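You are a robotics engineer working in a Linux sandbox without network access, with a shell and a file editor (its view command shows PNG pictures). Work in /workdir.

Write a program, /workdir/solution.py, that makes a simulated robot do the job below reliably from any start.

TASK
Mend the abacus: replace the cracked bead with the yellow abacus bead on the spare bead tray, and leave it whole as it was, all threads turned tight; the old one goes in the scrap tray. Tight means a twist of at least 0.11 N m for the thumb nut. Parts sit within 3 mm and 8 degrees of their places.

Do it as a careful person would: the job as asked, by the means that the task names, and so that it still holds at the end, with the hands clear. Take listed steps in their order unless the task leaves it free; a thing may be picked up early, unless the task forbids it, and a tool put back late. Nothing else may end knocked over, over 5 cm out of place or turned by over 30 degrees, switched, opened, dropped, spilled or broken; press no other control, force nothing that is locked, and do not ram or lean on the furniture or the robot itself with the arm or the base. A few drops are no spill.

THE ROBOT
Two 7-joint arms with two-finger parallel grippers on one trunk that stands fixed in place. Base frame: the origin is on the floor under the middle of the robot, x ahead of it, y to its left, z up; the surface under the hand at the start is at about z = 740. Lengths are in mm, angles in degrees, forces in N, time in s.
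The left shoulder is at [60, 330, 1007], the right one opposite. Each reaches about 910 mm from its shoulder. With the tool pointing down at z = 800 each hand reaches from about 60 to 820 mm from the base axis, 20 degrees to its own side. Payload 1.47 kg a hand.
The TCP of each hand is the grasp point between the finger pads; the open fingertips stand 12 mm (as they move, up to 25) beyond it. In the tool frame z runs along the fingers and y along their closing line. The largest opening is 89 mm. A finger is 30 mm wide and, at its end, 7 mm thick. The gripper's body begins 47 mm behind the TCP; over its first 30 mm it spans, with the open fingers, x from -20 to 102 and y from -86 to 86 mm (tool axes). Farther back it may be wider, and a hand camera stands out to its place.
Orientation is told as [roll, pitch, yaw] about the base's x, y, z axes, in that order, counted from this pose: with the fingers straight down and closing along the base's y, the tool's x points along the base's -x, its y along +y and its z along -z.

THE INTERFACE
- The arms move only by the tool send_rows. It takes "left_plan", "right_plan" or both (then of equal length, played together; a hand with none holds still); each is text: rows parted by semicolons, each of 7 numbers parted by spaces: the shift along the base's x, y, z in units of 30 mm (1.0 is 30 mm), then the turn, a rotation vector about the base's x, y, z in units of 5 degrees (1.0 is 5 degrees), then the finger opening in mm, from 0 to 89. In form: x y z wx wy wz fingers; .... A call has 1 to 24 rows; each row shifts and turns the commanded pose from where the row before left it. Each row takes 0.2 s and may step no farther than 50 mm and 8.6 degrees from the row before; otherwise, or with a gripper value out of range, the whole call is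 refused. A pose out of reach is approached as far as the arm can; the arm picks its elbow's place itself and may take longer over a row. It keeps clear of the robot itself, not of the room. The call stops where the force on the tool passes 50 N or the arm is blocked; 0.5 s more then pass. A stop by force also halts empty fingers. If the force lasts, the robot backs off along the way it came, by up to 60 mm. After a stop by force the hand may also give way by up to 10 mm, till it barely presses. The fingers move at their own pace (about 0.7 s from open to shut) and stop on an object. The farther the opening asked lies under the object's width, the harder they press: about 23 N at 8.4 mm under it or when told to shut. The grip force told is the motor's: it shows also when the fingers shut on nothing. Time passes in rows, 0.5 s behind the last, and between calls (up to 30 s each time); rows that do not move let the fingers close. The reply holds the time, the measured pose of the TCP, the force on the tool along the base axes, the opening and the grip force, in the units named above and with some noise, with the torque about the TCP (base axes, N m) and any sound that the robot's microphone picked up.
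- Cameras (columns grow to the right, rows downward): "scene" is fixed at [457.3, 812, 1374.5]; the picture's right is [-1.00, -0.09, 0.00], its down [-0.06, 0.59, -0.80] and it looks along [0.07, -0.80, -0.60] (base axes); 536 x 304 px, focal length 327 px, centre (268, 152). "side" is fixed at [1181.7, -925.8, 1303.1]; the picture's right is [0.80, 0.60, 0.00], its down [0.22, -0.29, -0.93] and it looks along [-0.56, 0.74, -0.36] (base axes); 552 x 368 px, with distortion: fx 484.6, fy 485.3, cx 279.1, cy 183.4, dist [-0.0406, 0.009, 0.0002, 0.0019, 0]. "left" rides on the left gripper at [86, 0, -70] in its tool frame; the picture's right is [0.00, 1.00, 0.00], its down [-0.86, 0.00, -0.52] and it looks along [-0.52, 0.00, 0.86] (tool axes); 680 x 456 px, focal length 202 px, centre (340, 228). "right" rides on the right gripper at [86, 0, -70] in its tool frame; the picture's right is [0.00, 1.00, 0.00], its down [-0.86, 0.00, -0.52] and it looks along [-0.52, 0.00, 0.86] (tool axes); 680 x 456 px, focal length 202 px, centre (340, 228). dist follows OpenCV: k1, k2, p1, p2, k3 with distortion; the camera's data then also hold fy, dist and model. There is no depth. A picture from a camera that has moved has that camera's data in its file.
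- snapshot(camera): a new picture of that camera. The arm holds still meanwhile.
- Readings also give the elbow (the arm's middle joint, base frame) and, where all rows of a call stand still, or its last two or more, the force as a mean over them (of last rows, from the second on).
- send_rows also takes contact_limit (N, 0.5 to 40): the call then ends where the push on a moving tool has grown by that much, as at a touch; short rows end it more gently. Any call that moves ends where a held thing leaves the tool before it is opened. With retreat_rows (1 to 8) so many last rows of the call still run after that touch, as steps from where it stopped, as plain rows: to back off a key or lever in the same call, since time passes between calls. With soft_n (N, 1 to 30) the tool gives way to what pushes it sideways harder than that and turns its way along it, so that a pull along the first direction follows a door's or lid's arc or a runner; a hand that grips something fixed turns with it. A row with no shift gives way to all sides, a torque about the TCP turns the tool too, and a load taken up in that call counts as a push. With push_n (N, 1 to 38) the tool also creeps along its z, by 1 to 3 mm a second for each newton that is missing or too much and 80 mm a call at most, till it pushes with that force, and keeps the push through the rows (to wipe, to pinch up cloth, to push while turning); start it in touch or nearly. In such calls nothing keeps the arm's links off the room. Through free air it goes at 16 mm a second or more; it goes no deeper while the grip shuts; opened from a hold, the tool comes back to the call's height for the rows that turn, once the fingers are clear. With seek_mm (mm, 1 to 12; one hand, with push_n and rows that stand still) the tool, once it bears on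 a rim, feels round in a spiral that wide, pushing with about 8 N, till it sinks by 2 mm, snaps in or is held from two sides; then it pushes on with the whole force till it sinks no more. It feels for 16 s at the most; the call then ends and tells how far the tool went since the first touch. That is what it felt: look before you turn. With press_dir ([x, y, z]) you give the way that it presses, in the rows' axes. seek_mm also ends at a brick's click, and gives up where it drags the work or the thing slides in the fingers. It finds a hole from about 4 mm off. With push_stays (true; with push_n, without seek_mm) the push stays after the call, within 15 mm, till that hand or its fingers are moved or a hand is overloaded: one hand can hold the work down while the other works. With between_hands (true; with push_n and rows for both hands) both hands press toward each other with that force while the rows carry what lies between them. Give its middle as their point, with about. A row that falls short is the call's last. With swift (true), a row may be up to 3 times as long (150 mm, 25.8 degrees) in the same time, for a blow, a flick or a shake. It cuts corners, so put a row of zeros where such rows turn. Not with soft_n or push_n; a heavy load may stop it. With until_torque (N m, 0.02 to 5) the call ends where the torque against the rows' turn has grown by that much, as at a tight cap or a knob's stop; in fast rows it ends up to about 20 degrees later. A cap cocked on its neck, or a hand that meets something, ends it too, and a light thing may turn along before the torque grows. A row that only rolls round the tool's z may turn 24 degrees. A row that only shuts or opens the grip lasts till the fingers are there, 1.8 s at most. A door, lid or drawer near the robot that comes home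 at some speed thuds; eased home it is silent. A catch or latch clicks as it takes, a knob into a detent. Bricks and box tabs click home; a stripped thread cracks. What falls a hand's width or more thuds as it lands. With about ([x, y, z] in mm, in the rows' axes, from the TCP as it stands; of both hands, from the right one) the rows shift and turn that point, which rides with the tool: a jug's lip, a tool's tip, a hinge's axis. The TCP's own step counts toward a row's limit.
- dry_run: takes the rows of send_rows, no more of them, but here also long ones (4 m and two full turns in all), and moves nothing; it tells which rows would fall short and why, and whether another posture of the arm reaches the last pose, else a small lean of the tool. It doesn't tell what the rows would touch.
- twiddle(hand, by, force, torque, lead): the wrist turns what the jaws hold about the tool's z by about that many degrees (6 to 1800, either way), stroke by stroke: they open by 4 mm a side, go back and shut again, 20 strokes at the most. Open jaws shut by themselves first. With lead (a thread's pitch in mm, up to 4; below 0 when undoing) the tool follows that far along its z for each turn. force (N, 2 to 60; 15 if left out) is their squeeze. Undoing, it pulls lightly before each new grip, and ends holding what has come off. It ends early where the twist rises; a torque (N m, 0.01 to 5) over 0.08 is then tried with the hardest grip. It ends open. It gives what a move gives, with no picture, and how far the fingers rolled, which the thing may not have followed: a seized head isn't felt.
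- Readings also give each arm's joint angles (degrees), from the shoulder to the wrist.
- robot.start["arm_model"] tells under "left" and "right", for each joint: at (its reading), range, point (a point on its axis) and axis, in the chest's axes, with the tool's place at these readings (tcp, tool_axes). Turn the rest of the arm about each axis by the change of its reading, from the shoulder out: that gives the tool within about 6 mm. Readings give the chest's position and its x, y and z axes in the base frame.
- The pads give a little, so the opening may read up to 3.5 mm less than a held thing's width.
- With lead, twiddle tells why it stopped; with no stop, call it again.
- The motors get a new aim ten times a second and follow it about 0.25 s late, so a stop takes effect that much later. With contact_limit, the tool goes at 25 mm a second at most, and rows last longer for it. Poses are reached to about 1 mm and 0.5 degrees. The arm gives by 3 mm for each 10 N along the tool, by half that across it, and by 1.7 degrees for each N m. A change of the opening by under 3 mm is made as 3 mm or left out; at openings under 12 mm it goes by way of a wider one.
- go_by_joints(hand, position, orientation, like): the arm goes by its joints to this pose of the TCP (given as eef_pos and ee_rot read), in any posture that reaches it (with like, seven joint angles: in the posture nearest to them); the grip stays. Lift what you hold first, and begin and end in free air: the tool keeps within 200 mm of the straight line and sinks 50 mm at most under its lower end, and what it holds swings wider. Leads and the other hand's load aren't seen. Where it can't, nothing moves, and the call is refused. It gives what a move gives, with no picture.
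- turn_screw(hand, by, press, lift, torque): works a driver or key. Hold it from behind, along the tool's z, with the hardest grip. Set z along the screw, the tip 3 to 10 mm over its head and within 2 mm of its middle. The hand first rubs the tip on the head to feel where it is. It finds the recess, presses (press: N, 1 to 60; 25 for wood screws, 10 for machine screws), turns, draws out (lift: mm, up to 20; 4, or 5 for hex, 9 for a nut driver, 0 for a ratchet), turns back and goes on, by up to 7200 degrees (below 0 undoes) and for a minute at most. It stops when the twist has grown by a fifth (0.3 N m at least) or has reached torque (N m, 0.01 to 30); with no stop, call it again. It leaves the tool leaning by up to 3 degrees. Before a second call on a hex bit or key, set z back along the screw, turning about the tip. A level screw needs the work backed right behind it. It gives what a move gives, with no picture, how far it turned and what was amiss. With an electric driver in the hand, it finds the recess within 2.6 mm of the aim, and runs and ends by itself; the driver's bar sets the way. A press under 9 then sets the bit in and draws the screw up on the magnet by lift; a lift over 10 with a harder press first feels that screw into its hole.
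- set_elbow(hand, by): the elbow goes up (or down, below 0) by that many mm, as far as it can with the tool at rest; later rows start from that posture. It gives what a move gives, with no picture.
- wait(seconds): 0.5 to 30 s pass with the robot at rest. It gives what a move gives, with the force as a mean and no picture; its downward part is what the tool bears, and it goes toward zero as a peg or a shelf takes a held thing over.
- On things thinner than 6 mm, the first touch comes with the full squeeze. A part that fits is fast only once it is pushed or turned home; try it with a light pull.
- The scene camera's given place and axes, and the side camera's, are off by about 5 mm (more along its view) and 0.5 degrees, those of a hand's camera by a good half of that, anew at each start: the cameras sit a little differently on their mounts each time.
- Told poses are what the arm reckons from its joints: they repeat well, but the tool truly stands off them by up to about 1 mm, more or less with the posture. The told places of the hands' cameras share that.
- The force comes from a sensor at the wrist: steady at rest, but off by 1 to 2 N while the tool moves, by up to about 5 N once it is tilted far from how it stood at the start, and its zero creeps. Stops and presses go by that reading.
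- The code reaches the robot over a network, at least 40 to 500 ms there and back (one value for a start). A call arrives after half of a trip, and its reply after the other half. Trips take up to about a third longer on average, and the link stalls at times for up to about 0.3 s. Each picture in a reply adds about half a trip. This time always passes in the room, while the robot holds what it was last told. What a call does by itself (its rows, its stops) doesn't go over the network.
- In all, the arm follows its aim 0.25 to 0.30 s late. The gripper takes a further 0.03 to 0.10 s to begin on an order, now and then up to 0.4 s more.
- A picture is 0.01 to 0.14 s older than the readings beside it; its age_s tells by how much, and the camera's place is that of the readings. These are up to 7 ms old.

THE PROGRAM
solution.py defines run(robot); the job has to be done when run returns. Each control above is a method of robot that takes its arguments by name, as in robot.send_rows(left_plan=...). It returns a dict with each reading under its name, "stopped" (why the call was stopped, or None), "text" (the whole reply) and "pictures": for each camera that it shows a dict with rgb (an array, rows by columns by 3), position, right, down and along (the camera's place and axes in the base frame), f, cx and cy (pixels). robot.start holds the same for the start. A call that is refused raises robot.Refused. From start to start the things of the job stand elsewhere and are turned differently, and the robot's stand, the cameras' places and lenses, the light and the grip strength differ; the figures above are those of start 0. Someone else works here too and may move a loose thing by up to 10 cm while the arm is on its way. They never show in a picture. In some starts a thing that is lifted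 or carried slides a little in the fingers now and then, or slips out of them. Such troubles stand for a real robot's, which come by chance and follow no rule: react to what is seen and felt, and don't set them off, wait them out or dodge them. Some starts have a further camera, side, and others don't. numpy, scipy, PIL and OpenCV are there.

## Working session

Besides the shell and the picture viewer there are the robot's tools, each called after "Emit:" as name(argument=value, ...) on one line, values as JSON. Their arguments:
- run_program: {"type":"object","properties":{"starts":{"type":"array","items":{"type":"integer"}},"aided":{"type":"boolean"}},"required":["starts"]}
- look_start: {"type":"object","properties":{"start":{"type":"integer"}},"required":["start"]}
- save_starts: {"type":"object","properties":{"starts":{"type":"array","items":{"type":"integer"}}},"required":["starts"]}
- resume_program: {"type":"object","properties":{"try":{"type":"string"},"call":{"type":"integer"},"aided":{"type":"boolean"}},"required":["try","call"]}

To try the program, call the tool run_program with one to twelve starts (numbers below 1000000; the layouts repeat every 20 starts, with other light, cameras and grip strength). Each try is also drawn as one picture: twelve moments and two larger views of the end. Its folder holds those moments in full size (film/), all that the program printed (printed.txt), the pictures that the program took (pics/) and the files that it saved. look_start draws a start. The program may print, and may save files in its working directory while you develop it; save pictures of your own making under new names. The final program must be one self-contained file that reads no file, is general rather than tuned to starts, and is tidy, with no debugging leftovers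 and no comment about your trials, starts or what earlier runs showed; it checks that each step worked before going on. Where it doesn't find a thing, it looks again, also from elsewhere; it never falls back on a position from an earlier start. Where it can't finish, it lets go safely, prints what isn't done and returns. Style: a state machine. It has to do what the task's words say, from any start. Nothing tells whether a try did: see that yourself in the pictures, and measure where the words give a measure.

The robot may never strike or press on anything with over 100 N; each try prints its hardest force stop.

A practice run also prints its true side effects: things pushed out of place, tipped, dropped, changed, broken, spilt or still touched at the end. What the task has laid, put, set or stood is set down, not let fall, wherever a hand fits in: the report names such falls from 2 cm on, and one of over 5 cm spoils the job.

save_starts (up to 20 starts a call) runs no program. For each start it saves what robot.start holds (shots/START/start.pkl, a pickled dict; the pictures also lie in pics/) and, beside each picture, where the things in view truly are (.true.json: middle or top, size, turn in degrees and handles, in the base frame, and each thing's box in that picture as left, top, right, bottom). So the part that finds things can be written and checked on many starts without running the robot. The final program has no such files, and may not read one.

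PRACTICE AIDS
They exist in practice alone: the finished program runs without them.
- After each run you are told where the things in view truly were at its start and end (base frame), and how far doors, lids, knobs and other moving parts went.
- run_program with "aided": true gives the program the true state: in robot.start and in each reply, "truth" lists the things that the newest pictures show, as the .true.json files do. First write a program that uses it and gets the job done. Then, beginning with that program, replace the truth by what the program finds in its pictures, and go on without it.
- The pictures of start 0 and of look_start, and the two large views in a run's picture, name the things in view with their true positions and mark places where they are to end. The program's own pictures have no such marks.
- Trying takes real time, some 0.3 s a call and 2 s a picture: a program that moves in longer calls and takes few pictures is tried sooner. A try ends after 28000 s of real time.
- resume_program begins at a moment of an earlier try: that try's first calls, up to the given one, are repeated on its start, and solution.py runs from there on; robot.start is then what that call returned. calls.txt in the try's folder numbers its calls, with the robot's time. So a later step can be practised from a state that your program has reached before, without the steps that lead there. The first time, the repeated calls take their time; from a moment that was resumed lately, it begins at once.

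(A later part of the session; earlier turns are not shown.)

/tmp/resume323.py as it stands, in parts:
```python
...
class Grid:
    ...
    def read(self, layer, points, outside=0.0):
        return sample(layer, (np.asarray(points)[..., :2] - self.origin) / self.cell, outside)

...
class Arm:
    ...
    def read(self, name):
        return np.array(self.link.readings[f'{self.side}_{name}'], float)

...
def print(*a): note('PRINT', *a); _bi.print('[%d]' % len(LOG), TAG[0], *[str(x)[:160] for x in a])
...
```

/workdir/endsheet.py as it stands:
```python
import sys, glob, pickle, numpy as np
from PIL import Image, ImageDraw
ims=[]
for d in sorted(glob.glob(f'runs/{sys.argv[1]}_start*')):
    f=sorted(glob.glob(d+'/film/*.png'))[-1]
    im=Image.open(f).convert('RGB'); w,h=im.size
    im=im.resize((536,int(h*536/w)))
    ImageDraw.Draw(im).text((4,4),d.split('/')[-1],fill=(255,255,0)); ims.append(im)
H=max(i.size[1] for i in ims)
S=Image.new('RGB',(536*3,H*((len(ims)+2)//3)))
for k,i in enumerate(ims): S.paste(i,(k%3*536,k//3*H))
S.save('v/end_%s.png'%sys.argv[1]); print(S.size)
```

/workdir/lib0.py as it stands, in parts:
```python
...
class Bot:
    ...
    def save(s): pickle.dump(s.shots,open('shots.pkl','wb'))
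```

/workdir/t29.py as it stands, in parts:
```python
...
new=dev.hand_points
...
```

Emit:
run_program(starts=[400,402,403,405,406,408,410,411,412,415,417,419])

```text
start 400: the program ran to its end; ended at 852 s after 520 calls; force stops 0; side effects: none; picture: runs/039_start400/film.png
truly, at the start (base frame, mm): abacus base middle [633.0, -12.0, 830.0], turned -112.0 degrees; blue abacus bead middle [652.0, 34.0, 773.0], turned -112.0 degrees; blue abacus bead middle [652.0, 34.0, 791.0], turned -112.0 degrees; blue abacus bead middle [652.0, 34.0, 809.0], turned -112.0 degrees; blue abacus bead middle [652.0, 34.0, 827.0], turned -112.0 degrees; yellow abacus bead middle [633.0, -12.0, 773.0], turned -112.0 degrees; yellow abacus bead middle [633.0, -12.0, 791.0], turned -112.0 degrees; yellow abacus bead middle [633.0, -12.0, 809.0], turned -112.0 degrees; yellow abacus bead middle [624.0, 404.0, 753.0], turned -104.0 degrees; green abacus bead middle [614.0, -58.0, 773.0], turned -112.0 degrees; green abacus bead middle [614.0, -58.0, 791.0], turned -112.0 degrees; green abacus bead middle [614.0, -58.0, 809.0], turned -112.0 degrees; green abacus bead middle [614.0, -58.0, 827.0], turned -112.0 degrees; abacus beam middle [633.0, -12.0, 860.0], turned -112.0 degrees; red abacus bead middle [652.0, 34.0, 875.0], turned -112.0 degrees; red abacus bead middle [633.0, -12.0, 875.0], turned -112.0 degrees
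truly, at the end (base frame, mm): abacus base middle [633.0, -13.0, 830.0], turned -112.0 degrees; blue abacus bead middle [652.0, 33.0, 773.0], turned -112.0 degrees; blue abacus bead middle [652.0, 33.0, 791.0], turned -112.0 degrees; blue abacus bead middle [652.0, 33.0, 809.0], turned -112.0 degrees; blue abacus bead middle [652.0, 34.0, 827.0], turned -112.0 degrees; yellow abacus bead middle [633.0, -13.0, 773.0], turned -112.0 degrees; yellow abacus bead middle [633.0, -13.0, 791.0], turned -112.0 degrees; yellow abacus bead middle [633.0, -13.0, 809.0], turned -112.0 degrees; yellow abacus bead middle [633.0, -13.0, 827.0], turned -129.0 degrees; green abacus bead middle [614.0, -59.0, 773.0], turned -112.0 degrees; green abacus bead middle [614.0, -59.0, 791.0], turned -112.0 degrees; green abacus bead middle [614.0, -59.0, 809.0], turned -112.0 degrees; green abacus bead middle [613.0, -59.0, 827.0], turned -112.0 degrees; abacus beam middle [633.0, -13.0, 860.0], turned -112.0 degrees; red abacus bead middle [652.0, 33.0, 875.0], turned -113.0 degrees; red abacus bead middle [633.0, -13.0, 875.0], turned -112.0 degrees
pick_up: the beam has moved
The abacus is mended: the spare bead is on, the nut is tight and the cracked bead is in the scrap tray.

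start 402: the program ran to its end; ended at 914 s after 524 calls; force stops 0; side effects: none; picture: runs/039_start402/film.png
truly, at the start (base frame, mm): abacus base middle [570.0, -96.0, 830.0], turned -130.0 degrees; blue abacus bead middle [602.0, -58.0, 773.0], turned -130.0 degrees; blue abacus bead middle [602.0, -58.0, 791.0], turned -130.0 degrees; blue abacus bead middle [602.0, -58.0, 809.0], turned -130.0 degrees; blue abacus bead middle [602.0, -58.0, 827.0], turned -130.0 degrees; yellow abacus bead middle [570.0, -96.0, 773.0], turned -130.0 degrees; yellow abacus bead middle [570.0, -96.0, 791.0], turned -130.0 degrees; yellow abacus bead middle [570.0, -96.0, 809.0], turned -130.0 degrees; yellow abacus bead middle [617.0, 203.0, 753.0], turned -98.0 degrees; green abacus bead middle [537.0, -134.0, 773.0], turned -130.0 degrees; green abacus bead middle [537.0, -134.0, 791.0], turned -130.0 degrees; green abacus bead middle [537.0, -134.0, 809.0], turned -130.0 degrees; green abacus bead middle [537.0, -134.0, 827.0], turned -130.0 degrees; abacus beam middle [570.0, -96.0, 860.0], turned -130.0 degrees; red abacus bead middle [602.0, -58.0, 875.0], turned -130.0 degrees; red abacus bead middle [570.0, -96.0, 875.0], turned -130.0 degrees
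truly, at the end (base frame, mm): abacus base middle [569.0, -96.0, 830.0], turned -130.0 degrees; blue abacus bead middle [602.0, -58.0, 773.0], turned -130.0 degrees; blue abacus bead middle [602.0, -58.0, 791.0], turned -130.0 degrees; blue abacus bead middle [602.0, -58.0, 809.0], turned -131.0 degrees; blue abacus bead middle [602.0, -58.0, 827.0], turned -130.0 degrees; yellow abacus bead middle [570.0, -96.0, 773.0], turned -130.0 degrees; yellow abacus bead middle [570.0, -96.0, 791.0], turned -130.0 degrees; yellow abacus bead middle [570.0, -96.0, 809.0], turned -130.0 degrees; yellow abacus bead middle [570.0, -96.0, 827.0], turned 177.0 degrees; green abacus bead middle [537.0, -134.0, 773.0], turned -130.0 degrees; green abacus bead middle [537.0, -134.0, 791.0], turned -130.0 degrees; green abacus bead middle [537.0, -134.0, 809.0], turned -130.0 degrees; green abacus bead middle [537.0, -134.0, 827.0], turned -130.0 degrees; abacus beam middle [570.0, -96.0, 860.0], turned -130.0 degrees; red abacus bead middle [602.0, -58.0, 875.0], turned -131.0 degrees; red abacus bead middle [570.0, -96.0, 875.0], turned -131.0 degrees
The abacus is mended: the spare bead is on, the nut is tight and the cracked bead is in the scrap tray.

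start 403: the program ran to its end; ended at 806 s after 540 calls; force stops 0; side effects: none; picture: runs/039_start403/film.png
truly, at the start (base frame, mm): abacus base middle [720.0, 97.0, 830.0], turned -93.0 degrees; blue abacus bead middle [722.0, 147.0, 773.0], turned -93.0 degrees; blue abacus bead middle [722.0, 147.0, 791.0], turned -93.0 degrees; blue abacus bead middle [722.0, 147.0, 809.0], turned -93.0 degrees; blue abacus bead middle [722.0, 147.0, 827.0], turned -93.0 degrees; yellow abacus bead middle [720.0, 97.0, 773.0], turned -93.0 degrees; yellow abacus bead middle [720.0, 97.0, 791.0], turned -93.0 degrees; yellow abacus bead middle [720.0, 97.0, 809.0], turned -93.0 degrees; yellow abacus bead middle [594.0, 382.0, 753.0], turned -66.0 degrees; green abacus bead middle [717.0, 47.0, 773.0], turned -93.0 degrees; green abacus bead middle [717.0, 47.0, 791.0], turned -93.0 degrees; green abacus bead middle [717.0, 47.0, 809.0], turned -93.0 degrees; green abacus bead middle [717.0, 47.0, 827.0], turned -93.0 degrees; abacus beam middle [720.0, 97.0, 860.0], turned -93.0 degrees; red abacus bead middle [722.0, 147.0, 875.0], turned -93.0 degrees; red abacus bead middle [720.0, 97.0, 875.0], turned -93.0 degrees
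truly, at the end (base frame, mm): abacus base middle [717.0, 96.0, 830.0], turned -96.0 degrees; blue abacus bead middle [722.0, 145.0, 773.0], turned -95.0 degrees; blue abacus bead middle [722.0, 145.0, 791.0], turned -96.0 degrees; blue abacus bead middle [722.0, 145.0, 809.0], turned -96.0 degrees; blue abacus bead middle [722.0, 146.0, 827.0], turned -95.0 degrees; yellow abacus bead middle [717.0, 96.0, 773.0], turned -95.0 degrees; yellow abacus bead middle [717.0, 96.0, 791.0], turned -96.0 degrees; yellow abacus bead middle [717.0, 96.0, 809.0], turned -95.0 degrees; yellow abacus bead middle [717.0, 96.0, 827.0], turned -77.0 degrees; green abacus bead middle [713.0, 46.0, 773.0], turned -95.0 degrees; green abacus bead middle [713.0, 46.0, 791.0], turned -95.0 degrees; green abacus bead middle [712.0, 46.0, 809.0], turned -95.0 degrees; green abacus bead middle [712.0, 46.0, 827.0], turned -96.0 degrees; abacus beam middle [717.0, 95.0, 860.0], turned -96.0 degrees; red abacus bead middle [722.0, 145.0, 875.0], turned -96.0 degrees; red abacus bead middle [717.0, 95.0, 875.0], turned -95.0 degrees
shift_abacus: the abacus met something
The abacus is mended: the spare bead is on, the nut is tight and the cracked bead is in the scrap tray.

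start 405: the program ran to its end; ended at 830 s after 500 calls; force stops 0; side effects: none; picture: runs/039_start405/film.png
truly, at the start (base frame, mm): abacus base middle [647.0, 54.0, 830.0], turned -124.0 degrees; blue abacus bead middle [674.0, 96.0, 773.0], turned -124.0 degrees; blue abacus bead middle [674.0, 96.0, 791.0], turned -124.0 degrees; blue abacus bead middle [674.0, 96.0, 809.0], turned -124.0 degrees; blue abacus bead middle [674.0, 96.0, 827.0], turned -124.0 degrees; yellow abacus bead middle [647.0, 54.0, 773.0], turned -124.0 degrees; yellow abacus bead middle [647.0, 54.0, 791.0], turned -124.0 degrees; yellow abacus bead middle [647.0, 54.0, 809.0], turned -124.0 degrees; yellow abacus bead middle [691.0, 388.0, 753.0], turned -120.0 degrees; green abacus bead middle [619.0, 13.0, 773.0], turned -124.0 degrees; green abacus bead middle [619.0, 13.0, 791.0], turned -124.0 degrees; green abacus bead middle [619.0, 13.0, 809.0], turned -124.0 degrees; green abacus bead middle [619.0, 13.0, 827.0], turned -124.0 degrees; abacus beam middle [647.0, 54.0, 860.0], turned -124.0 degrees; red abacus bead middle [674.0, 96.0, 875.0], turned -124.0 degrees; red abacus bead middle [647.0, 54.0, 875.0], turned -124.0 degrees
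truly, at the end (base frame, mm): abacus base middle [646.0, 54.0, 830.0], turned -124.0 degrees; blue abacus bead middle [674.0, 95.0, 773.0], turned -124.0 degrees; blue abacus bead middle [674.0, 95.0, 791.0], turned -124.0 degrees; blue abacus bead middle [674.0, 95.0, 809.0], turned -124.0 degrees; blue abacus bead middle [674.0, 95.0, 827.0], turned -125.0 degrees; yellow abacus bead middle [646.0, 54.0, 773.0], turned -124.0 degrees; yellow abacus bead middle [646.0, 54.0, 791.0], turned -124.0 degrees; yellow abacus bead middle [646.0, 54.0, 809.0], turned -124.0 degrees; yellow abacus bead middle [646.0, 53.0, 827.0], turned -154.0 degrees; green abacus bead middle [618.0, 12.0, 773.0], turned -124.0 degrees; green abacus bead middle [618.0, 12.0, 791.0], turned -124.0 degrees; green abacus bead middle [618.0, 12.0, 809.0], turned -124.0 degrees; green abacus bead middle [619.0, 12.0, 827.0], turned -125.0 degrees; abacus beam middle [646.0, 53.0, 860.0], turned -124.0 degrees; red abacus bead middle [674.0, 95.0, 875.0], turned -124.0 degrees; red abacus bead middle [646.0, 53.0, 875.0], turned -124.0 degrees
The abacus is mended: the spare bead is on, the nut is tight and the cracked bead is in the scrap tray.

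start 406: the program ran to its end; ended at 786 s after 501 calls; force stops 0; side effects: none; picture: runs/039_start406/film.png
truly, at the start (base frame, mm): abacus base middle [647.0, 189.0, 830.0], turned -110.0 degrees; blue abacus bead middle [664.0, 236.0, 773.0], turned -110.0 degrees; blue abacus bead middle [664.0, 236.0, 791.0], turned -110.0 degrees; blue abacus bead middle [664.0, 236.0, 809.0], turned -110.0 degrees; blue abacus bead middle [664.0, 236.0, 827.0], turned -110.0 degrees; yellow abacus bead middle [647.0, 189.0, 773.0], turned -110.0 degrees; yellow abacus bead middle [647.0, 189.0, 791.0], turned -110.0 degrees; yellow abacus bead middle [647.0, 189.0, 809.0], turned -110.0 degrees; yellow abacus bead middle [624.0, 431.0, 753.0], turned -111.0 degrees; green abacus bead middle [630.0, 142.0, 773.0], turned -110.0 degrees; green abacus bead middle [630.0, 142.0, 791.0], turned -110.0 degrees; green abacus bead middle [630.0, 142.0, 809.0], turned -110.0 degrees; green abacus bead middle [630.0, 142.0, 827.0], turned -110.0 degrees; abacus beam middle [647.0, 189.0, 860.0], turned -110.0 degrees; red abacus bead middle [664.0, 236.0, 875.0], turned -110.0 degrees; red abacus bead middle [647.0, 189.0, 875.0], turned -110.0 degrees
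truly, at the end (base frame, mm): abacus base middle [646.0, 189.0, 830.0], turned -109.0 degrees; blue abacus bead middle [662.0, 236.0, 773.0], turned -109.0 degrees; blue abacus bead middle [662.0, 236.0, 791.0], turned -109.0 degrees; blue abacus bead middle [662.0, 236.0, 809.0], turned -109.0 degrees; blue abacus bead middle [662.0, 236.0, 827.0], turned -109.0 degrees; yellow abacus bead middle [646.0, 189.0, 773.0], turned -109.0 degrees; yellow abacus bead middle [646.0, 189.0, 791.0], turned -109.0 degrees; yellow abacus bead middle [646.0, 189.0, 809.0], turned -109.0 degrees; yellow abacus bead middle [646.0, 190.0, 827.0], turned -146.0 degrees; green abacus bead middle [629.0, 142.0, 773.0], turned -109.0 degrees; green abacus bead middle [629.0, 142.0, 791.0], turned -109.0 degrees; green abacus bead middle [629.0, 142.0, 809.0], turned -109.0 degrees; green abacus bead middle [629.0, 142.0, 827.0], turned -110.0 degrees; abacus beam middle [646.0, 189.0, 860.0], turned -109.0 degrees; red abacus bead middle [662.0, 236.0, 875.0], turned -110.0 degrees; red abacus bead middle [646.0, 189.0, 875.0], turned -109.0 degrees
The abacus is mended: the spare bead is on, the nut is tight and the cracked bead is in the scrap tray.

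start 408: the program ran to its end; ended at 789 s after 519 calls; force stops 0; side effects: none; picture: runs/039_start408/film.png
truly, at the start (base frame, mm): abacus base middle [573.0, 40.0, 830.0], turned -118.0 degrees; blue abacus bead middle [596.0, 84.0, 773.0], turned -118.0 degrees; blue abacus bead middle [596.0, 84.0, 791.0], turned -118.0 degrees; blue abacus bead middle [596.0, 84.0, 809.0], turned -118.0 degrees; blue abacus bead middle [596.0, 84.0, 827.0], turned -118.0 degrees; yellow abacus bead middle [573.0, 40.0, 773.0], turned -118.0 degrees; yellow abacus bead middle [573.0, 40.0, 791.0], turned -118.0 degrees; yellow abacus bead middle [573.0, 40.0, 809.0], turned -118.0 degrees; yellow abacus bead middle [576.0, 379.0, 753.0], turned -63.0 degrees; green abacus bead middle [549.0, -4.0, 773.0], turned -118.0 degrees; green abacus bead middle [549.0, -4.0, 791.0], turned -118.0 degrees; green abacus bead middle [549.0, -4.0, 809.0], turned -118.0 degrees; green abacus bead middle [549.0, -4.0, 827.0], turned -118.0 degrees; abacus beam middle [573.0, 40.0, 860.0], turned -118.0 degrees; red abacus bead middle [596.0, 84.0, 875.0], turned -118.0 degrees; red abacus bead middle [573.0, 40.0, 875.0], turned -118.0 degrees
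truly, at the end (base frame, mm): abacus base middle [570.0, 41.0, 830.0], turned -116.0 degrees; blue abacus bead middle [591.0, 85.0, 773.0], turned -116.0 degrees; blue abacus bead middle [591.0, 85.0, 791.0], turned -116.0 degrees; blue abacus bead middle [591.0, 85.0, 809.0], turned -116.0 degrees; blue abacus bead middle [592.0, 85.0, 827.0], turned -116.0 degrees; yellow abacus bead middle [569.0, 41.0, 773.0], turned -116.0 degrees; yellow abacus bead middle [569.0, 41.0, 791.0], turned -116.0 degrees; yellow abacus bead middle [569.0, 41.0, 809.0], turned -116.0 degrees; yellow abacus bead middle [569.0, 41.0, 827.0], turned -90.0 degrees; green abacus bead middle [547.0, -4.0, 773.0], turned -116.0 degrees; green abacus bead middle [547.0, -4.0, 791.0], turned -116.0 degrees; green abacus bead middle [547.0, -4.0, 809.0], turned -116.0 degrees; green abacus bead middle [547.0, -4.0, 827.0], turned -116.0 degrees; abacus beam middle [569.0, 40.0, 860.0], turned -116.0 degrees; red abacus bead middle [591.0, 86.0, 875.0], turned -116.0 degrees; red abacus bead middle [569.0, 41.0, 875.0], turned -116.0 degrees
pick_up: the thumb nut has moved
The abacus is mended: the spare bead is on, the nut is tight and the cracked bead is in the scrap tray.

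start 410: the program ran to its end; ended at 829 s after 503 calls; force stops 0; side effects: none; picture: runs/039_start410/film.png
truly, at the start (base frame, mm): abacus base middle [492.0, -8.0, 830.0], turned -101.0 degrees; blue abacus bead middle [502.0, 41.0, 773.0], turned -101.0 degrees; blue abacus bead middle [502.0, 41.0, 791.0], turned -101.0 degrees; blue abacus bead middle [502.0, 41.0, 809.0], turned -101.0 degrees; blue abacus bead middle [502.0, 41.0, 827.0], turned -101.0 degrees; yellow abacus bead middle [492.0, -8.0, 773.0], turned -101.0 degrees; yellow abacus bead middle [492.0, -8.0, 791.0], turned -101.0 degrees; yellow abacus bead middle [492.0, -8.0, 809.0], turned -101.0 degrees; yellow abacus bead middle [487.0, 381.0, 753.0], turned -104.0 degrees; green abacus bead middle [482.0, -57.0, 773.0], turned -101.0 degrees; green abacus bead middle [482.0, -57.0, 791.0], turned -101.0 degrees; green abacus bead middle [482.0, -57.0, 809.0], turned -101.0 degrees; green abacus bead middle [482.0, -57.0, 827.0], turned -101.0 degrees; abacus beam middle [492.0, -8.0, 860.0], turned -101.0 degrees; red abacus bead middle [502.0, 41.0, 875.0], turned -101.0 degrees; red abacus bead middle [492.0, -8.0, 875.0], turned -101.0 degrees
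truly, at the end (base frame, mm): abacus base middle [489.0, -8.0, 830.0], turned -103.0 degrees; blue abacus bead middle [500.0, 41.0, 773.0], turned -103.0 degrees; blue abacus bead middle [500.0, 41.0, 791.0], turned -103.0 degrees; blue abacus bead middle [500.0, 41.0, 809.0], turned -103.0 degrees; blue abacus bead middle [500.0, 41.0, 827.0], turned -103.0 degrees; yellow abacus bead middle [489.0, -8.0, 773.0], turned -103.0 degrees; yellow abacus bead middle [489.0, -8.0, 791.0], turned -103.0 degrees; yellow abacus bead middle [489.0, -8.0, 809.0], turned -103.0 degrees; yellow abacus bead middle [490.0, -8.0, 827.0], turned -120.0 degrees; green abacus bead middle [478.0, -57.0, 773.0], turned -103.0 degrees; green abacus bead middle [478.0, -57.0, 791.0], turned -103.0 degrees; green abacus bead middle [478.0, -57.0, 809.0], turned -103.0 degrees; green abacus bead middle [478.0, -57.0, 827.0], turned -103.0 degrees; abacus beam middle [490.0, -8.0, 860.0], turned -103.0 degrees; red abacus bead middle [501.0, 41.0, 875.0], turned -102.0 degrees; red abacus bead middle [489.0, -8.0, 875.0], turned -102.0 degrees
The abacus is mended: the spare bead is on, the nut is tight and the cracked bead is in the scrap tray.

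start 411: the program ran to its end; ended at 785 s after 494 calls; force stops 0; side effects: none; picture: runs/039_start411/film.png
truly, at the start (base frame, mm): abacus base middle [607.0, 80.0, 830.0], turned -83.0 degrees; blue abacus bead middle [601.0, 130.0, 773.0], turned -83.0 degrees; blue abacus bead middle [601.0, 130.0, 791.0], turned -83.0 degrees; blue abacus bead middle [601.0, 130.0, 809.0], turned -83.0 degrees; blue abacus bead middle [601.0, 130.0, 827.0], turned -83.0 degrees; yellow abacus bead middle [607.0, 80.0, 773.0], turned -83.0 degrees; yellow abacus bead middle [607.0, 80.0, 791.0], turned -83.0 degrees; yellow abacus bead middle [607.0, 80.0, 809.0], turned -83.0 degrees; yellow abacus bead middle [466.0, 400.0, 753.0], turned -122.0 degrees; green abacus bead middle [613.0, 31.0, 773.0], turned -83.0 degrees; green abacus bead middle [613.0, 31.0, 791.0], turned -83.0 degrees; green abacus bead middle [613.0, 31.0, 809.0], turned -83.0 degrees; green abacus bead middle [613.0, 31.0, 827.0], turned -83.0 degrees; abacus beam middle [607.0, 80.0, 860.0], turned -83.0 degrees; red abacus bead middle [601.0, 130.0, 875.0], turned -83.0 degrees; red abacus bead middle [607.0, 80.0, 875.0], turned -83.0 degrees
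truly, at the end (base frame, mm): abacus base middle [608.0, 80.0, 830.0], turned -82.0 degrees; blue abacus bead middle [601.0, 129.0, 773.0], turned -82.0 degrees; blue abacus bead middle [601.0, 129.0, 791.0], turned -82.0 degrees; blue abacus bead middle [601.0, 129.0, 809.0], turned -82.0 degrees; blue abacus bead middle [601.0, 129.0, 827.0], turned -82.0 degrees; yellow abacus bead middle [608.0, 80.0, 773.0], turned -83.0 degrees; yellow abacus bead middle [608.0, 80.0, 791.0], turned -83.0 degrees; yellow abacus bead middle [608.0, 80.0, 809.0], turned -83.0 degrees; yellow abacus bead middle [607.0, 80.0, 827.0], turned -130.0 degrees; green abacus bead middle [614.0, 30.0, 773.0], turned -82.0 degrees; green abacus bead middle [614.0, 30.0, 791.0], turned -82.0 degrees; green abacus bead middle [614.0, 30.0, 809.0], turned -82.0 degrees; green abacus bead middle [614.0, 30.0, 827.0], turned -82.0 degrees; abacus beam middle [608.0, 79.0, 860.0], turned -82.0 degrees; red abacus bead middle [601.0, 129.0, 875.0], turned -82.0 degrees; red abacus bead middle [608.0, 79.0, 875.0], turned -82.0 degrees
The abacus is mended: the spare bead is on, the nut is tight and the cracked bead is in the scrap tray.

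start 412: the program ran to its end; ended at 872 s after 552 calls; force stops 0; side effects: none; picture: runs/039_start412/film.png
truly, at the start (base frame, mm): abacus base middle [593.0, -35.0, 830.0], turned -110.0 degrees; blue abacus bead middle [610.0, 12.0, 773.0], turned -110.0 degrees; blue abacus bead middle [610.0, 12.0, 791.0], turned -110.0 degrees; blue abacus bead middle [610.0, 12.0, 809.0], turned -110.0 degrees; blue abacus bead middle [610.0, 12.0, 827.0], turned -110.0 degrees; yellow abacus bead middle [593.0, -35.0, 773.0], turned -110.0 degrees; yellow abacus bead middle [593.0, -35.0, 791.0], turned -110.0 degrees; yellow abacus bead middle [593.0, -35.0, 809.0], turned -110.0 degrees; yellow abacus bead middle [575.0, 329.0, 753.0], turned -85.0 degrees; green abacus bead middle [576.0, -82.0, 773.0], turned -110.0 degrees; green abacus bead middle [576.0, -82.0, 791.0], turned -110.0 degrees; green abacus bead middle [576.0, -82.0, 809.0], turned -110.0 degrees; green abacus bead middle [576.0, -82.0, 827.0], turned -110.0 degrees; abacus beam middle [593.0, -35.0, 860.0], turned -110.0 degrees; red abacus bead middle [610.0, 12.0, 875.0], turned -110.0 degrees; red abacus bead middle [593.0, -35.0, 875.0], turned -110.0 degrees
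truly, at the end (base frame, mm): abacus base middle [593.0, -35.0, 830.0], turned -111.0 degrees; blue abacus bead middle [611.0, 12.0, 773.0], turned -111.0 degrees; blue abacus bead middle [611.0, 12.0, 791.0], turned -111.0 degrees; blue abacus bead middle [611.0, 12.0, 809.0], turned -111.0 degrees; blue abacus bead middle [611.0, 12.0, 827.0], turned -112.0 degrees; yellow abacus bead middle [593.0, -35.0, 773.0], turned -111.0 degrees; yellow abacus bead middle [593.0, -35.0, 791.0], turned -111.0 degrees; yellow abacus bead middle [593.0, -35.0, 809.0], turned -111.0 degrees; yellow abacus bead middle [592.0, -34.0, 827.0], turned -156.0 degrees; green abacus bead middle [575.0, -82.0, 773.0], turned -111.0 degrees; green abacus bead middle [575.0, -82.0, 791.0], turned -111.0 degrees; green abacus bead middle [575.0, -82.0, 809.0], turned -111.0 degrees; green abacus bead middle [575.0, -82.0, 827.0], turned -111.0 degrees; abacus beam middle [592.0, -35.0, 860.0], turned -111.0 degrees; red abacus bead middle [611.0, 11.0, 875.0], turned -111.0 degrees; red abacus bead middle [593.0, -35.0, 875.0], turned -112.0 degrees
put_on: the top rail stopped 22 mm short
The abacus is mended: the spare bead is on, the nut is tight and the cracked bead is in the scrap tray.

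start 415: the program ran to its end; ended at 763 s after 522 calls; force stops 0; side effects: none; picture: runs/039_start415/film.png
truly, at the start (base frame, mm): abacus base middle [626.0, -78.0, 830.0], turned -104.0 degrees; blue abacus bead middle [638.0, -30.0, 773.0], turned -104.0 degrees; blue abacus bead middle [638.0, -30.0, 791.0], turned -104.0 degrees; blue abacus bead middle [638.0, -30.0, 809.0], turned -104.0 degrees; blue abacus bead middle [638.0, -30.0, 827.0], turned -104.0 degrees; yellow abacus bead middle [626.0, -78.0, 773.0], turned -104.0 degrees; yellow abacus bead middle [626.0, -78.0, 791.0], turned -104.0 degrees; yellow abacus bead middle [626.0, -78.0, 809.0], turned -104.0 degrees; yellow abacus bead middle [653.0, 146.0, 753.0], turned -95.0 degrees; green abacus bead middle [614.0, -127.0, 773.0], turned -104.0 degrees; green abacus bead middle [614.0, -127.0, 791.0], turned -104.0 degrees; green abacus bead middle [614.0, -127.0, 809.0], turned -104.0 degrees; green abacus bead middle [614.0, -127.0, 827.0], turned -104.0 degrees; abacus beam middle [626.0, -78.0, 860.0], turned -104.0 degrees; red abacus bead middle [638.0, -30.0, 875.0], turned -104.0 degrees; red abacus bead middle [626.0, -78.0, 875.0], turned -104.0 degrees
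truly, at the end (base frame, mm): abacus base middle [627.0, -78.0, 830.0], turned -104.0 degrees; blue abacus bead middle [639.0, -30.0, 773.0], turned -104.0 degrees; blue abacus bead middle [639.0, -30.0, 791.0], turned -104.0 degrees; blue abacus bead middle [639.0, -30.0, 809.0], turned -104.0 degrees; blue abacus bead middle [639.0, -29.0, 827.0], turned -104.0 degrees; yellow abacus bead middle [627.0, -78.0, 773.0], turned -104.0 degrees; yellow abacus bead middle [627.0, -78.0, 791.0], turned -104.0 degrees; yellow abacus bead middle [627.0, -78.0, 809.0], turned -104.0 degrees; yellow abacus bead middle [627.0, -78.0, 827.0], turned -110.0 degrees; green abacus bead middle [615.0, -127.0, 773.0], turned -104.0 degrees; green abacus bead middle [615.0, -127.0, 791.0], turned -104.0 degrees; green abacus bead middle [615.0, -127.0, 809.0], turned -104.0 degrees; green abacus bead middle [615.0, -127.0, 827.0], turned -104.0 degrees; abacus beam middle [628.0, -79.0, 860.0], turned -104.0 degrees; red abacus bead middle [640.0, -30.0, 875.0], turned -105.0 degrees; red abacus bead middle [628.0, -78.0, 875.0], turned -104.0 degrees
park: the part slipped out of the fingers
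The abacus is mended: the spare bead is on, the nut is tight and the cracked bead is in the scrap tray.

start 417: the program ran to its end; ended at 816 s after 501 calls; force stops 0; side effects: none; picture: runs/039_start417/film.png
truly, at the start (base frame, mm): abacus base middle [495.0, -50.0, 830.0], turned -119.0 degrees; blue abacus bead middle [519.0, -6.0, 773.0], turned -119.0 degrees; blue abacus bead middle [519.0, -6.0, 791.0], turned -119.0 degrees; blue abacus bead middle [519.0, -6.0, 809.0], turned -119.0 degrees; blue abacus bead middle [519.0, -6.0, 827.0], turned -119.0 degrees; yellow abacus bead middle [495.0, -50.0, 773.0], turned -119.0 degrees; yellow abacus bead middle [495.0, -50.0, 791.0], turned -119.0 degrees; yellow abacus bead middle [495.0, -50.0, 809.0], turned -119.0 degrees; yellow abacus bead middle [523.0, 265.0, 753.0], turned -97.0 degrees; green abacus bead middle [470.0, -93.0, 773.0], turned -119.0 degrees; green abacus bead middle [470.0, -93.0, 791.0], turned -119.0 degrees; green abacus bead middle [470.0, -93.0, 809.0], turned -119.0 degrees; green abacus bead middle [470.0, -93.0, 827.0], turned -119.0 degrees; abacus beam middle [495.0, -50.0, 860.0], turned -119.0 degrees; red abacus bead middle [519.0, -6.0, 875.0], turned -119.0 degrees; red abacus bead middle [495.0, -50.0, 875.0], turned -119.0 degrees
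truly, at the end (base frame, mm): abacus base middle [491.0, -49.0, 830.0], turned -121.0 degrees; blue abacus bead middle [517.0, -6.0, 773.0], turned -121.0 degrees; blue abacus bead middle [517.0, -6.0, 791.0], turned -121.0 degrees; blue abacus bead middle [517.0, -6.0, 809.0], turned -121.0 degrees; blue abacus bead middle [517.0, -6.0, 827.0], turned -122.0 degrees; yellow abacus bead middle [491.0, -49.0, 773.0], turned -121.0 degrees; yellow abacus bead middle [491.0, -49.0, 791.0], turned -121.0 degrees; yellow abacus bead middle [491.0, -49.0, 809.0], turned -121.0 degrees; yellow abacus bead middle [491.0, -49.0, 827.0], turned -129.0 degrees; green abacus bead middle [465.0, -92.0, 773.0], turned -122.0 degrees; green abacus bead middle [465.0, -92.0, 791.0], turned -122.0 degrees; green abacus bead middle [465.0, -92.0, 809.0], turned -122.0 degrees; green abacus bead middle [465.0, -92.0, 827.0], turned -122.0 degrees; abacus beam middle [492.0, -49.0, 860.0], turned -121.0 degrees; red abacus bead middle [517.0, -6.0, 875.0], turned -121.0 degrees; red abacus bead middle [491.0, -49.0, 875.0], turned -121.0 degrees
The abacus is mended: the spare bead is on, the nut is tight and the cracked bead is in the scrap tray.

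start 419: the program ran to its end; ended at 849 s after 502 calls; force stops 0; side effects: none; picture: runs/039_start419/film.png
truly, at the start (base frame, mm): abacus base middle [469.0, -36.0, 830.0], turned -95.0 degrees; blue abacus bead middle [474.0, 13.0, 773.0], turned -95.0 degrees; blue abacus bead middle [474.0, 13.0, 791.0], turned -95.0 degrees; blue abacus bead middle [474.0, 13.0, 809.0], turned -95.0 degrees; blue abacus bead middle [474.0, 13.0, 827.0], turned -95.0 degrees; yellow abacus bead middle [469.0, -36.0, 773.0], turned -95.0 degrees; yellow abacus bead middle [469.0, -36.0, 791.0], turned -95.0 degrees; yellow abacus bead middle [469.0, -36.0, 809.0], turned -95.0 degrees; yellow abacus bead middle [555.0, 351.0, 753.0], turned -78.0 degrees; green abacus bead middle [464.0, -86.0, 773.0], turned -95.0 degrees; green abacus bead middle [464.0, -86.0, 791.0], turned -95.0 degrees; green abacus bead middle [464.0, -86.0, 809.0], turned -95.0 degrees; green abacus bead middle [464.0, -86.0, 827.0], turned -95.0 degrees; abacus beam middle [469.0, -36.0, 860.0], turned -95.0 degrees; red abacus bead middle [474.0, 13.0, 875.0], turned -95.0 degrees; red abacus bead middle [469.0, -36.0, 875.0], turned -95.0 degrees
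truly, at the end (base frame, mm): abacus base middle [467.0, -36.0, 830.0], turned -97.0 degrees; blue abacus bead middle [472.0, 13.0, 773.0], turned -97.0 degrees; blue abacus bead middle [472.0, 13.0, 791.0], turned -97.0 degrees; blue abacus bead middle [472.0, 13.0, 809.0], turned -97.0 degrees; blue abacus bead middle [472.0, 14.0, 827.0], turned -98.0 degrees; yellow abacus bead middle [467.0, -36.0, 773.0], turned -96.0 degrees; yellow abacus bead middle [467.0, -36.0, 791.0], turned -96.0 degrees; yellow abacus bead middle [467.0, -36.0, 809.0], turned -96.0 degrees; yellow abacus bead middle [467.0, -36.0, 827.0], turned -84.0 degrees; green abacus bead middle [461.0, -86.0, 773.0], turned -97.0 degrees; green abacus bead middle [461.0, -86.0, 791.0], turned -97.0 degrees; green abacus bead middle [461.0, -86.0, 809.0], turned -97.0 degrees; green abacus bead middle [461.0, -86.0, 827.0], turned -96.0 degrees; abacus beam middle [467.0, -37.0, 860.0], turned -97.0 degrees; red abacus bead middle [473.0, 14.0, 875.0], turned -97.0 degrees; red abacus bead middle [467.0, -36.0, 875.0], turned -97.0 degrees
The abacus is mended: the spare bead is on, the nut is tight and the cracked bead is in the scrap tray.
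```

```bash
cd /workdir && python3 endsheet.py 039 && python3 - <<'E'
import glob, os
from PIL import Image, ImageDraw
ims=[]
for d in sorted(glob.glob('runs/039_start*')):
    F=sorted([f for f in glob.glob(d+'/pics/*.png') if f.endswith(('left.png','right.png'))],key=lambda f:int(os.path.basename(f).split('_')[0]))
    print(d[-3:],len(F),[os.path.basename(f) for f in F[-4:]], [l.split()[-1] for l in open(d+'/calls.txt').read().strip().split('\n')[-14:]].count('wait'))
    for f in F[-2:]:
        im=Image.open(f).convert('RGB').resize((400,268),Image.LANCZOS); ImageDraw.Draw(im).text((4,4),d[-3:],fill=(255,0,0)); ims.append(im)
S=Image.new('RGB',(1600,268*6))
for k,i in enumerate(ims): S.paste(i,(k%4*400,k//4*268))
S.save('v/close_039.png')
E
```

```text
(1608, 1340)
400 104 ['520_left.png', '524_left.png', '569_left.png', '571_left.png'] 2
402 110 ['521_left.png', '524_left.png', '573_left.png', '576_left.png'] 3
403 112 ['577_left.png', '580_left.png', '587_left.png', '590_left.png'] 0
405 101 ['502_left.png', '505_left.png', '548_left.png', '550_left.png'] 1
406 101 ['497_left.png', '501_left.png', '548_left.png', '550_left.png'] 3
408 103 ['512_left.png', '515_left.png', '567_left.png', '569_left.png'] 3
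410 101 ['505_left.png', '508_left.png', '551_left.png', '553_left.png'] 1
411 101 ['495_left.png', '498_left.png', '540_left.png', '542_left.png'] 2
412 112 ['551_left.png', '554_left.png', '601_left.png', '603_left.png'] 2
415 111 ['518_right.png', '521_right.png', '568_right.png', '571_right.png'] 3
417 101 ['500_left.png', '503_left.png', '549_left.png', '551_left.png'] 2
419 101 ['500_left.png', '503_left.png', '550_left.png', '552_left.png'] 2
```

View /workdir/v/end_039.png

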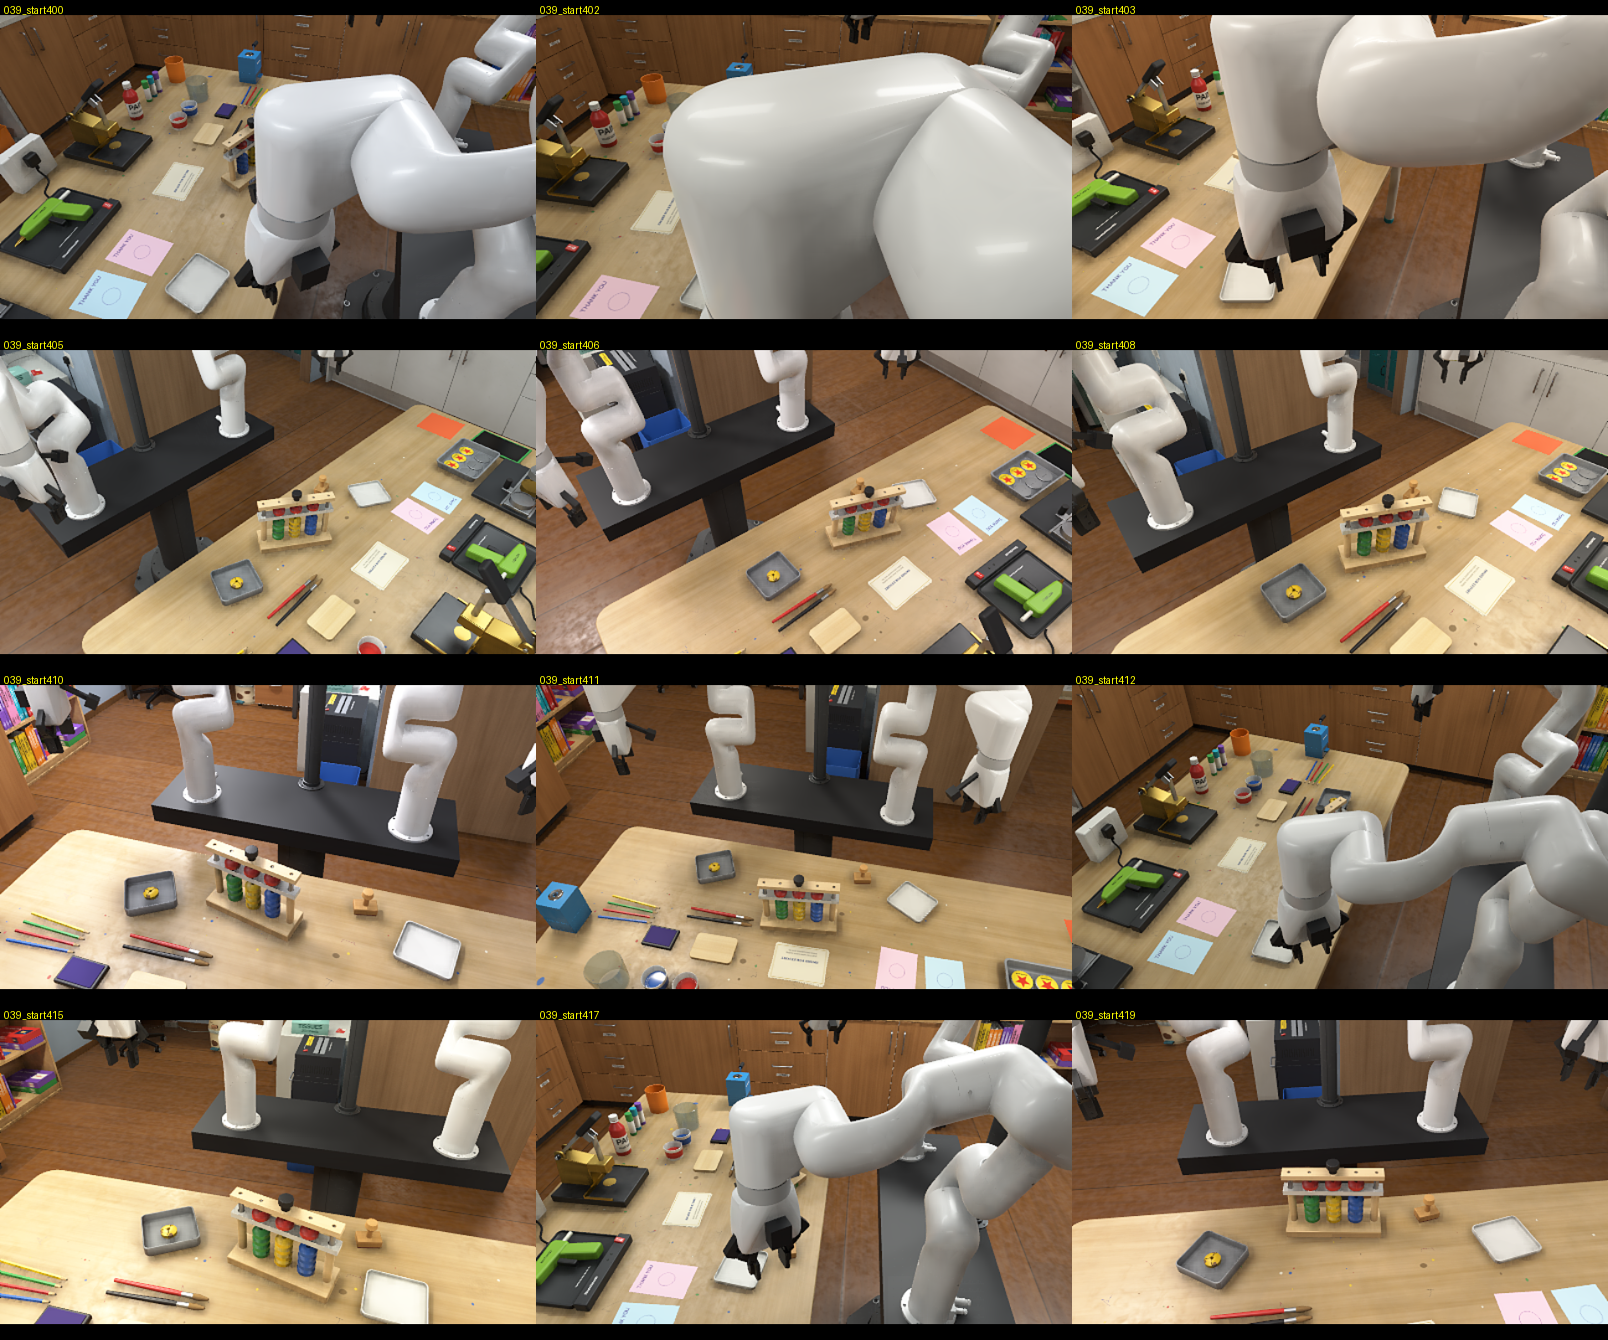

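View /workdir/v/close_039.png

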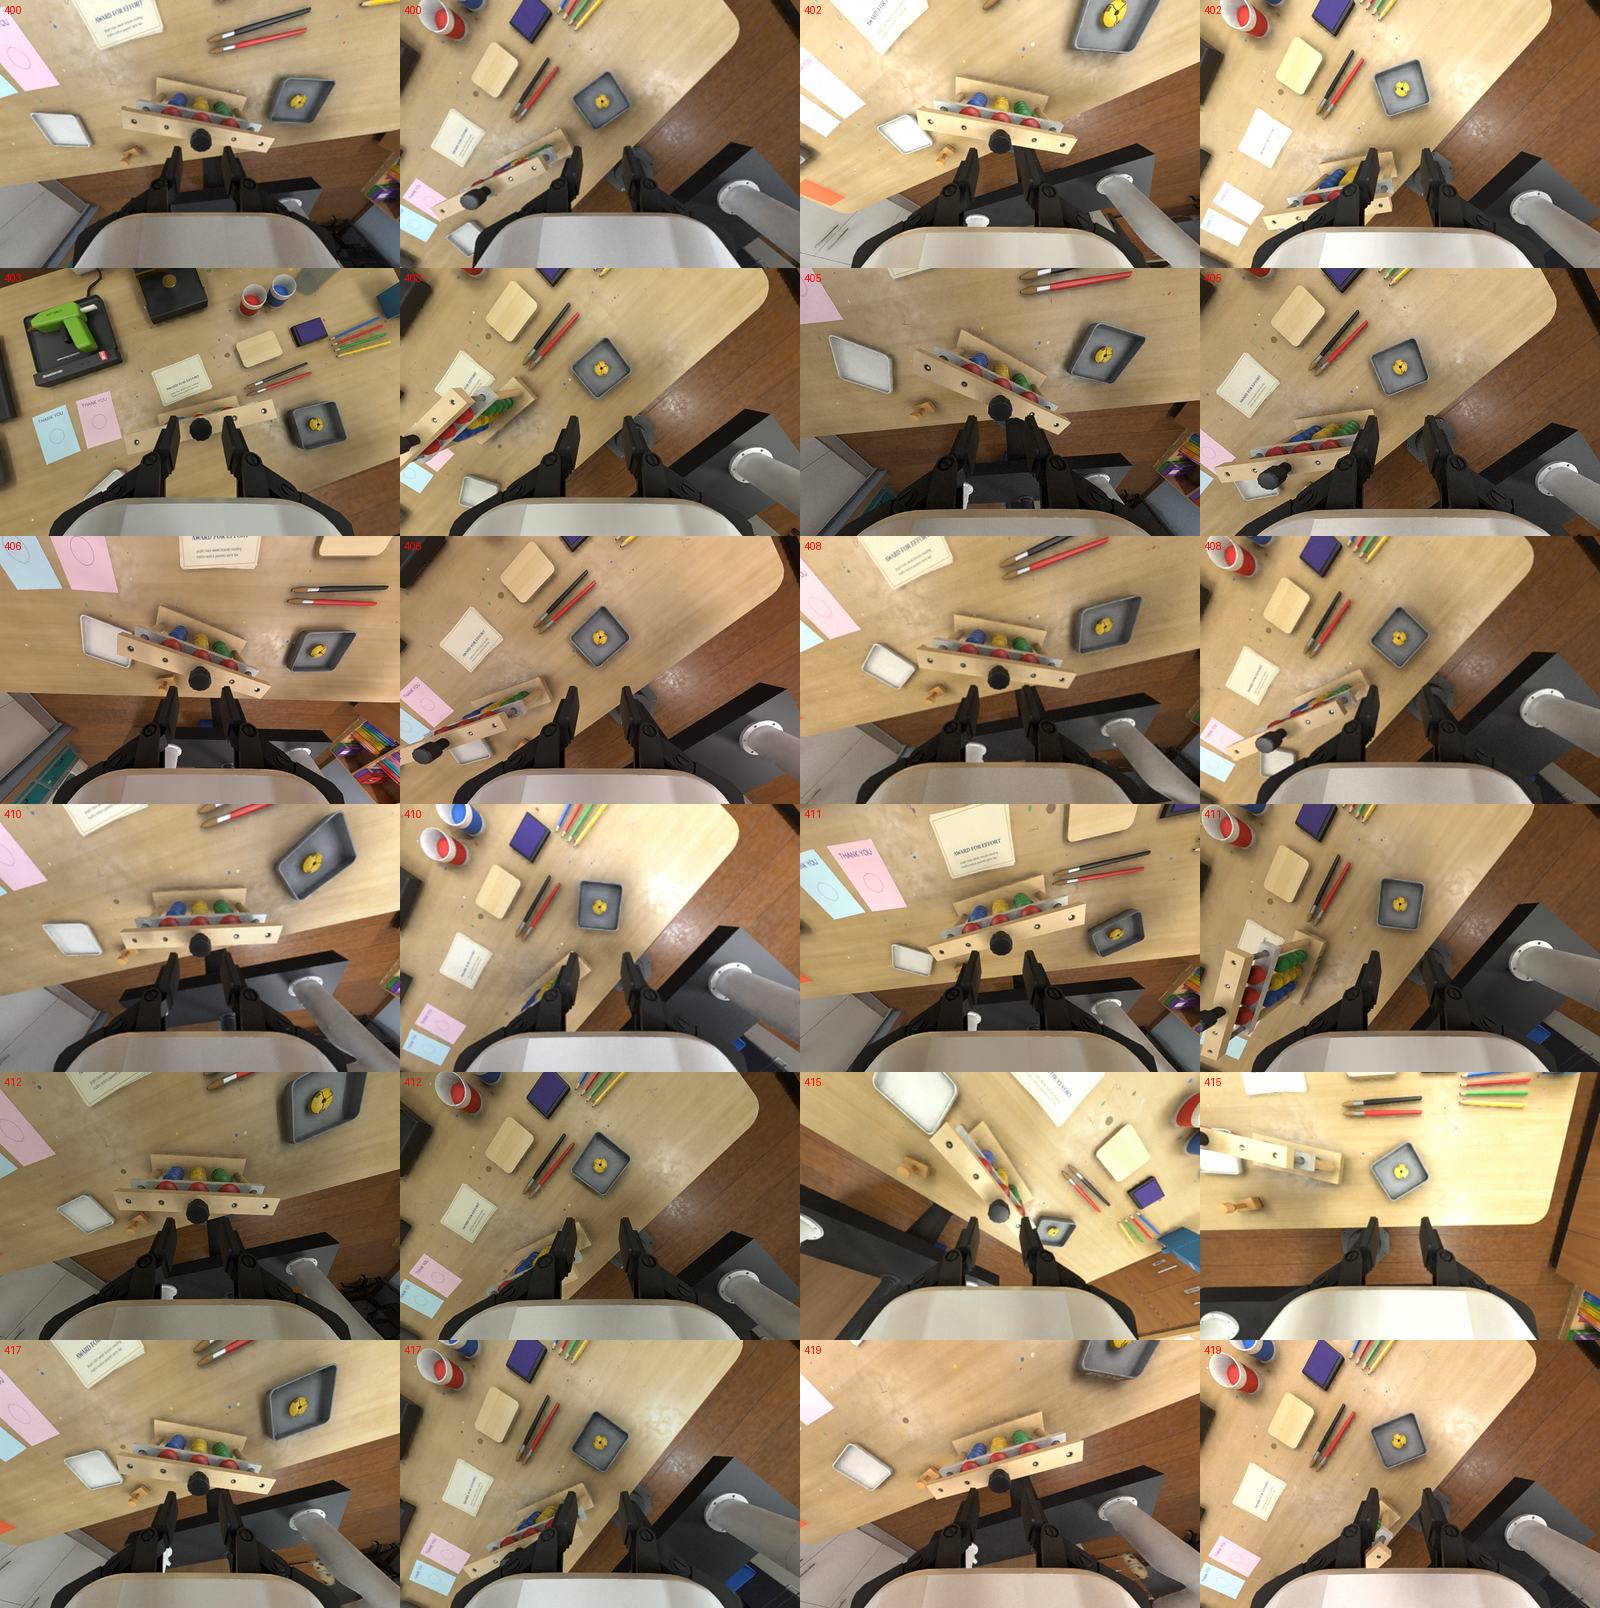

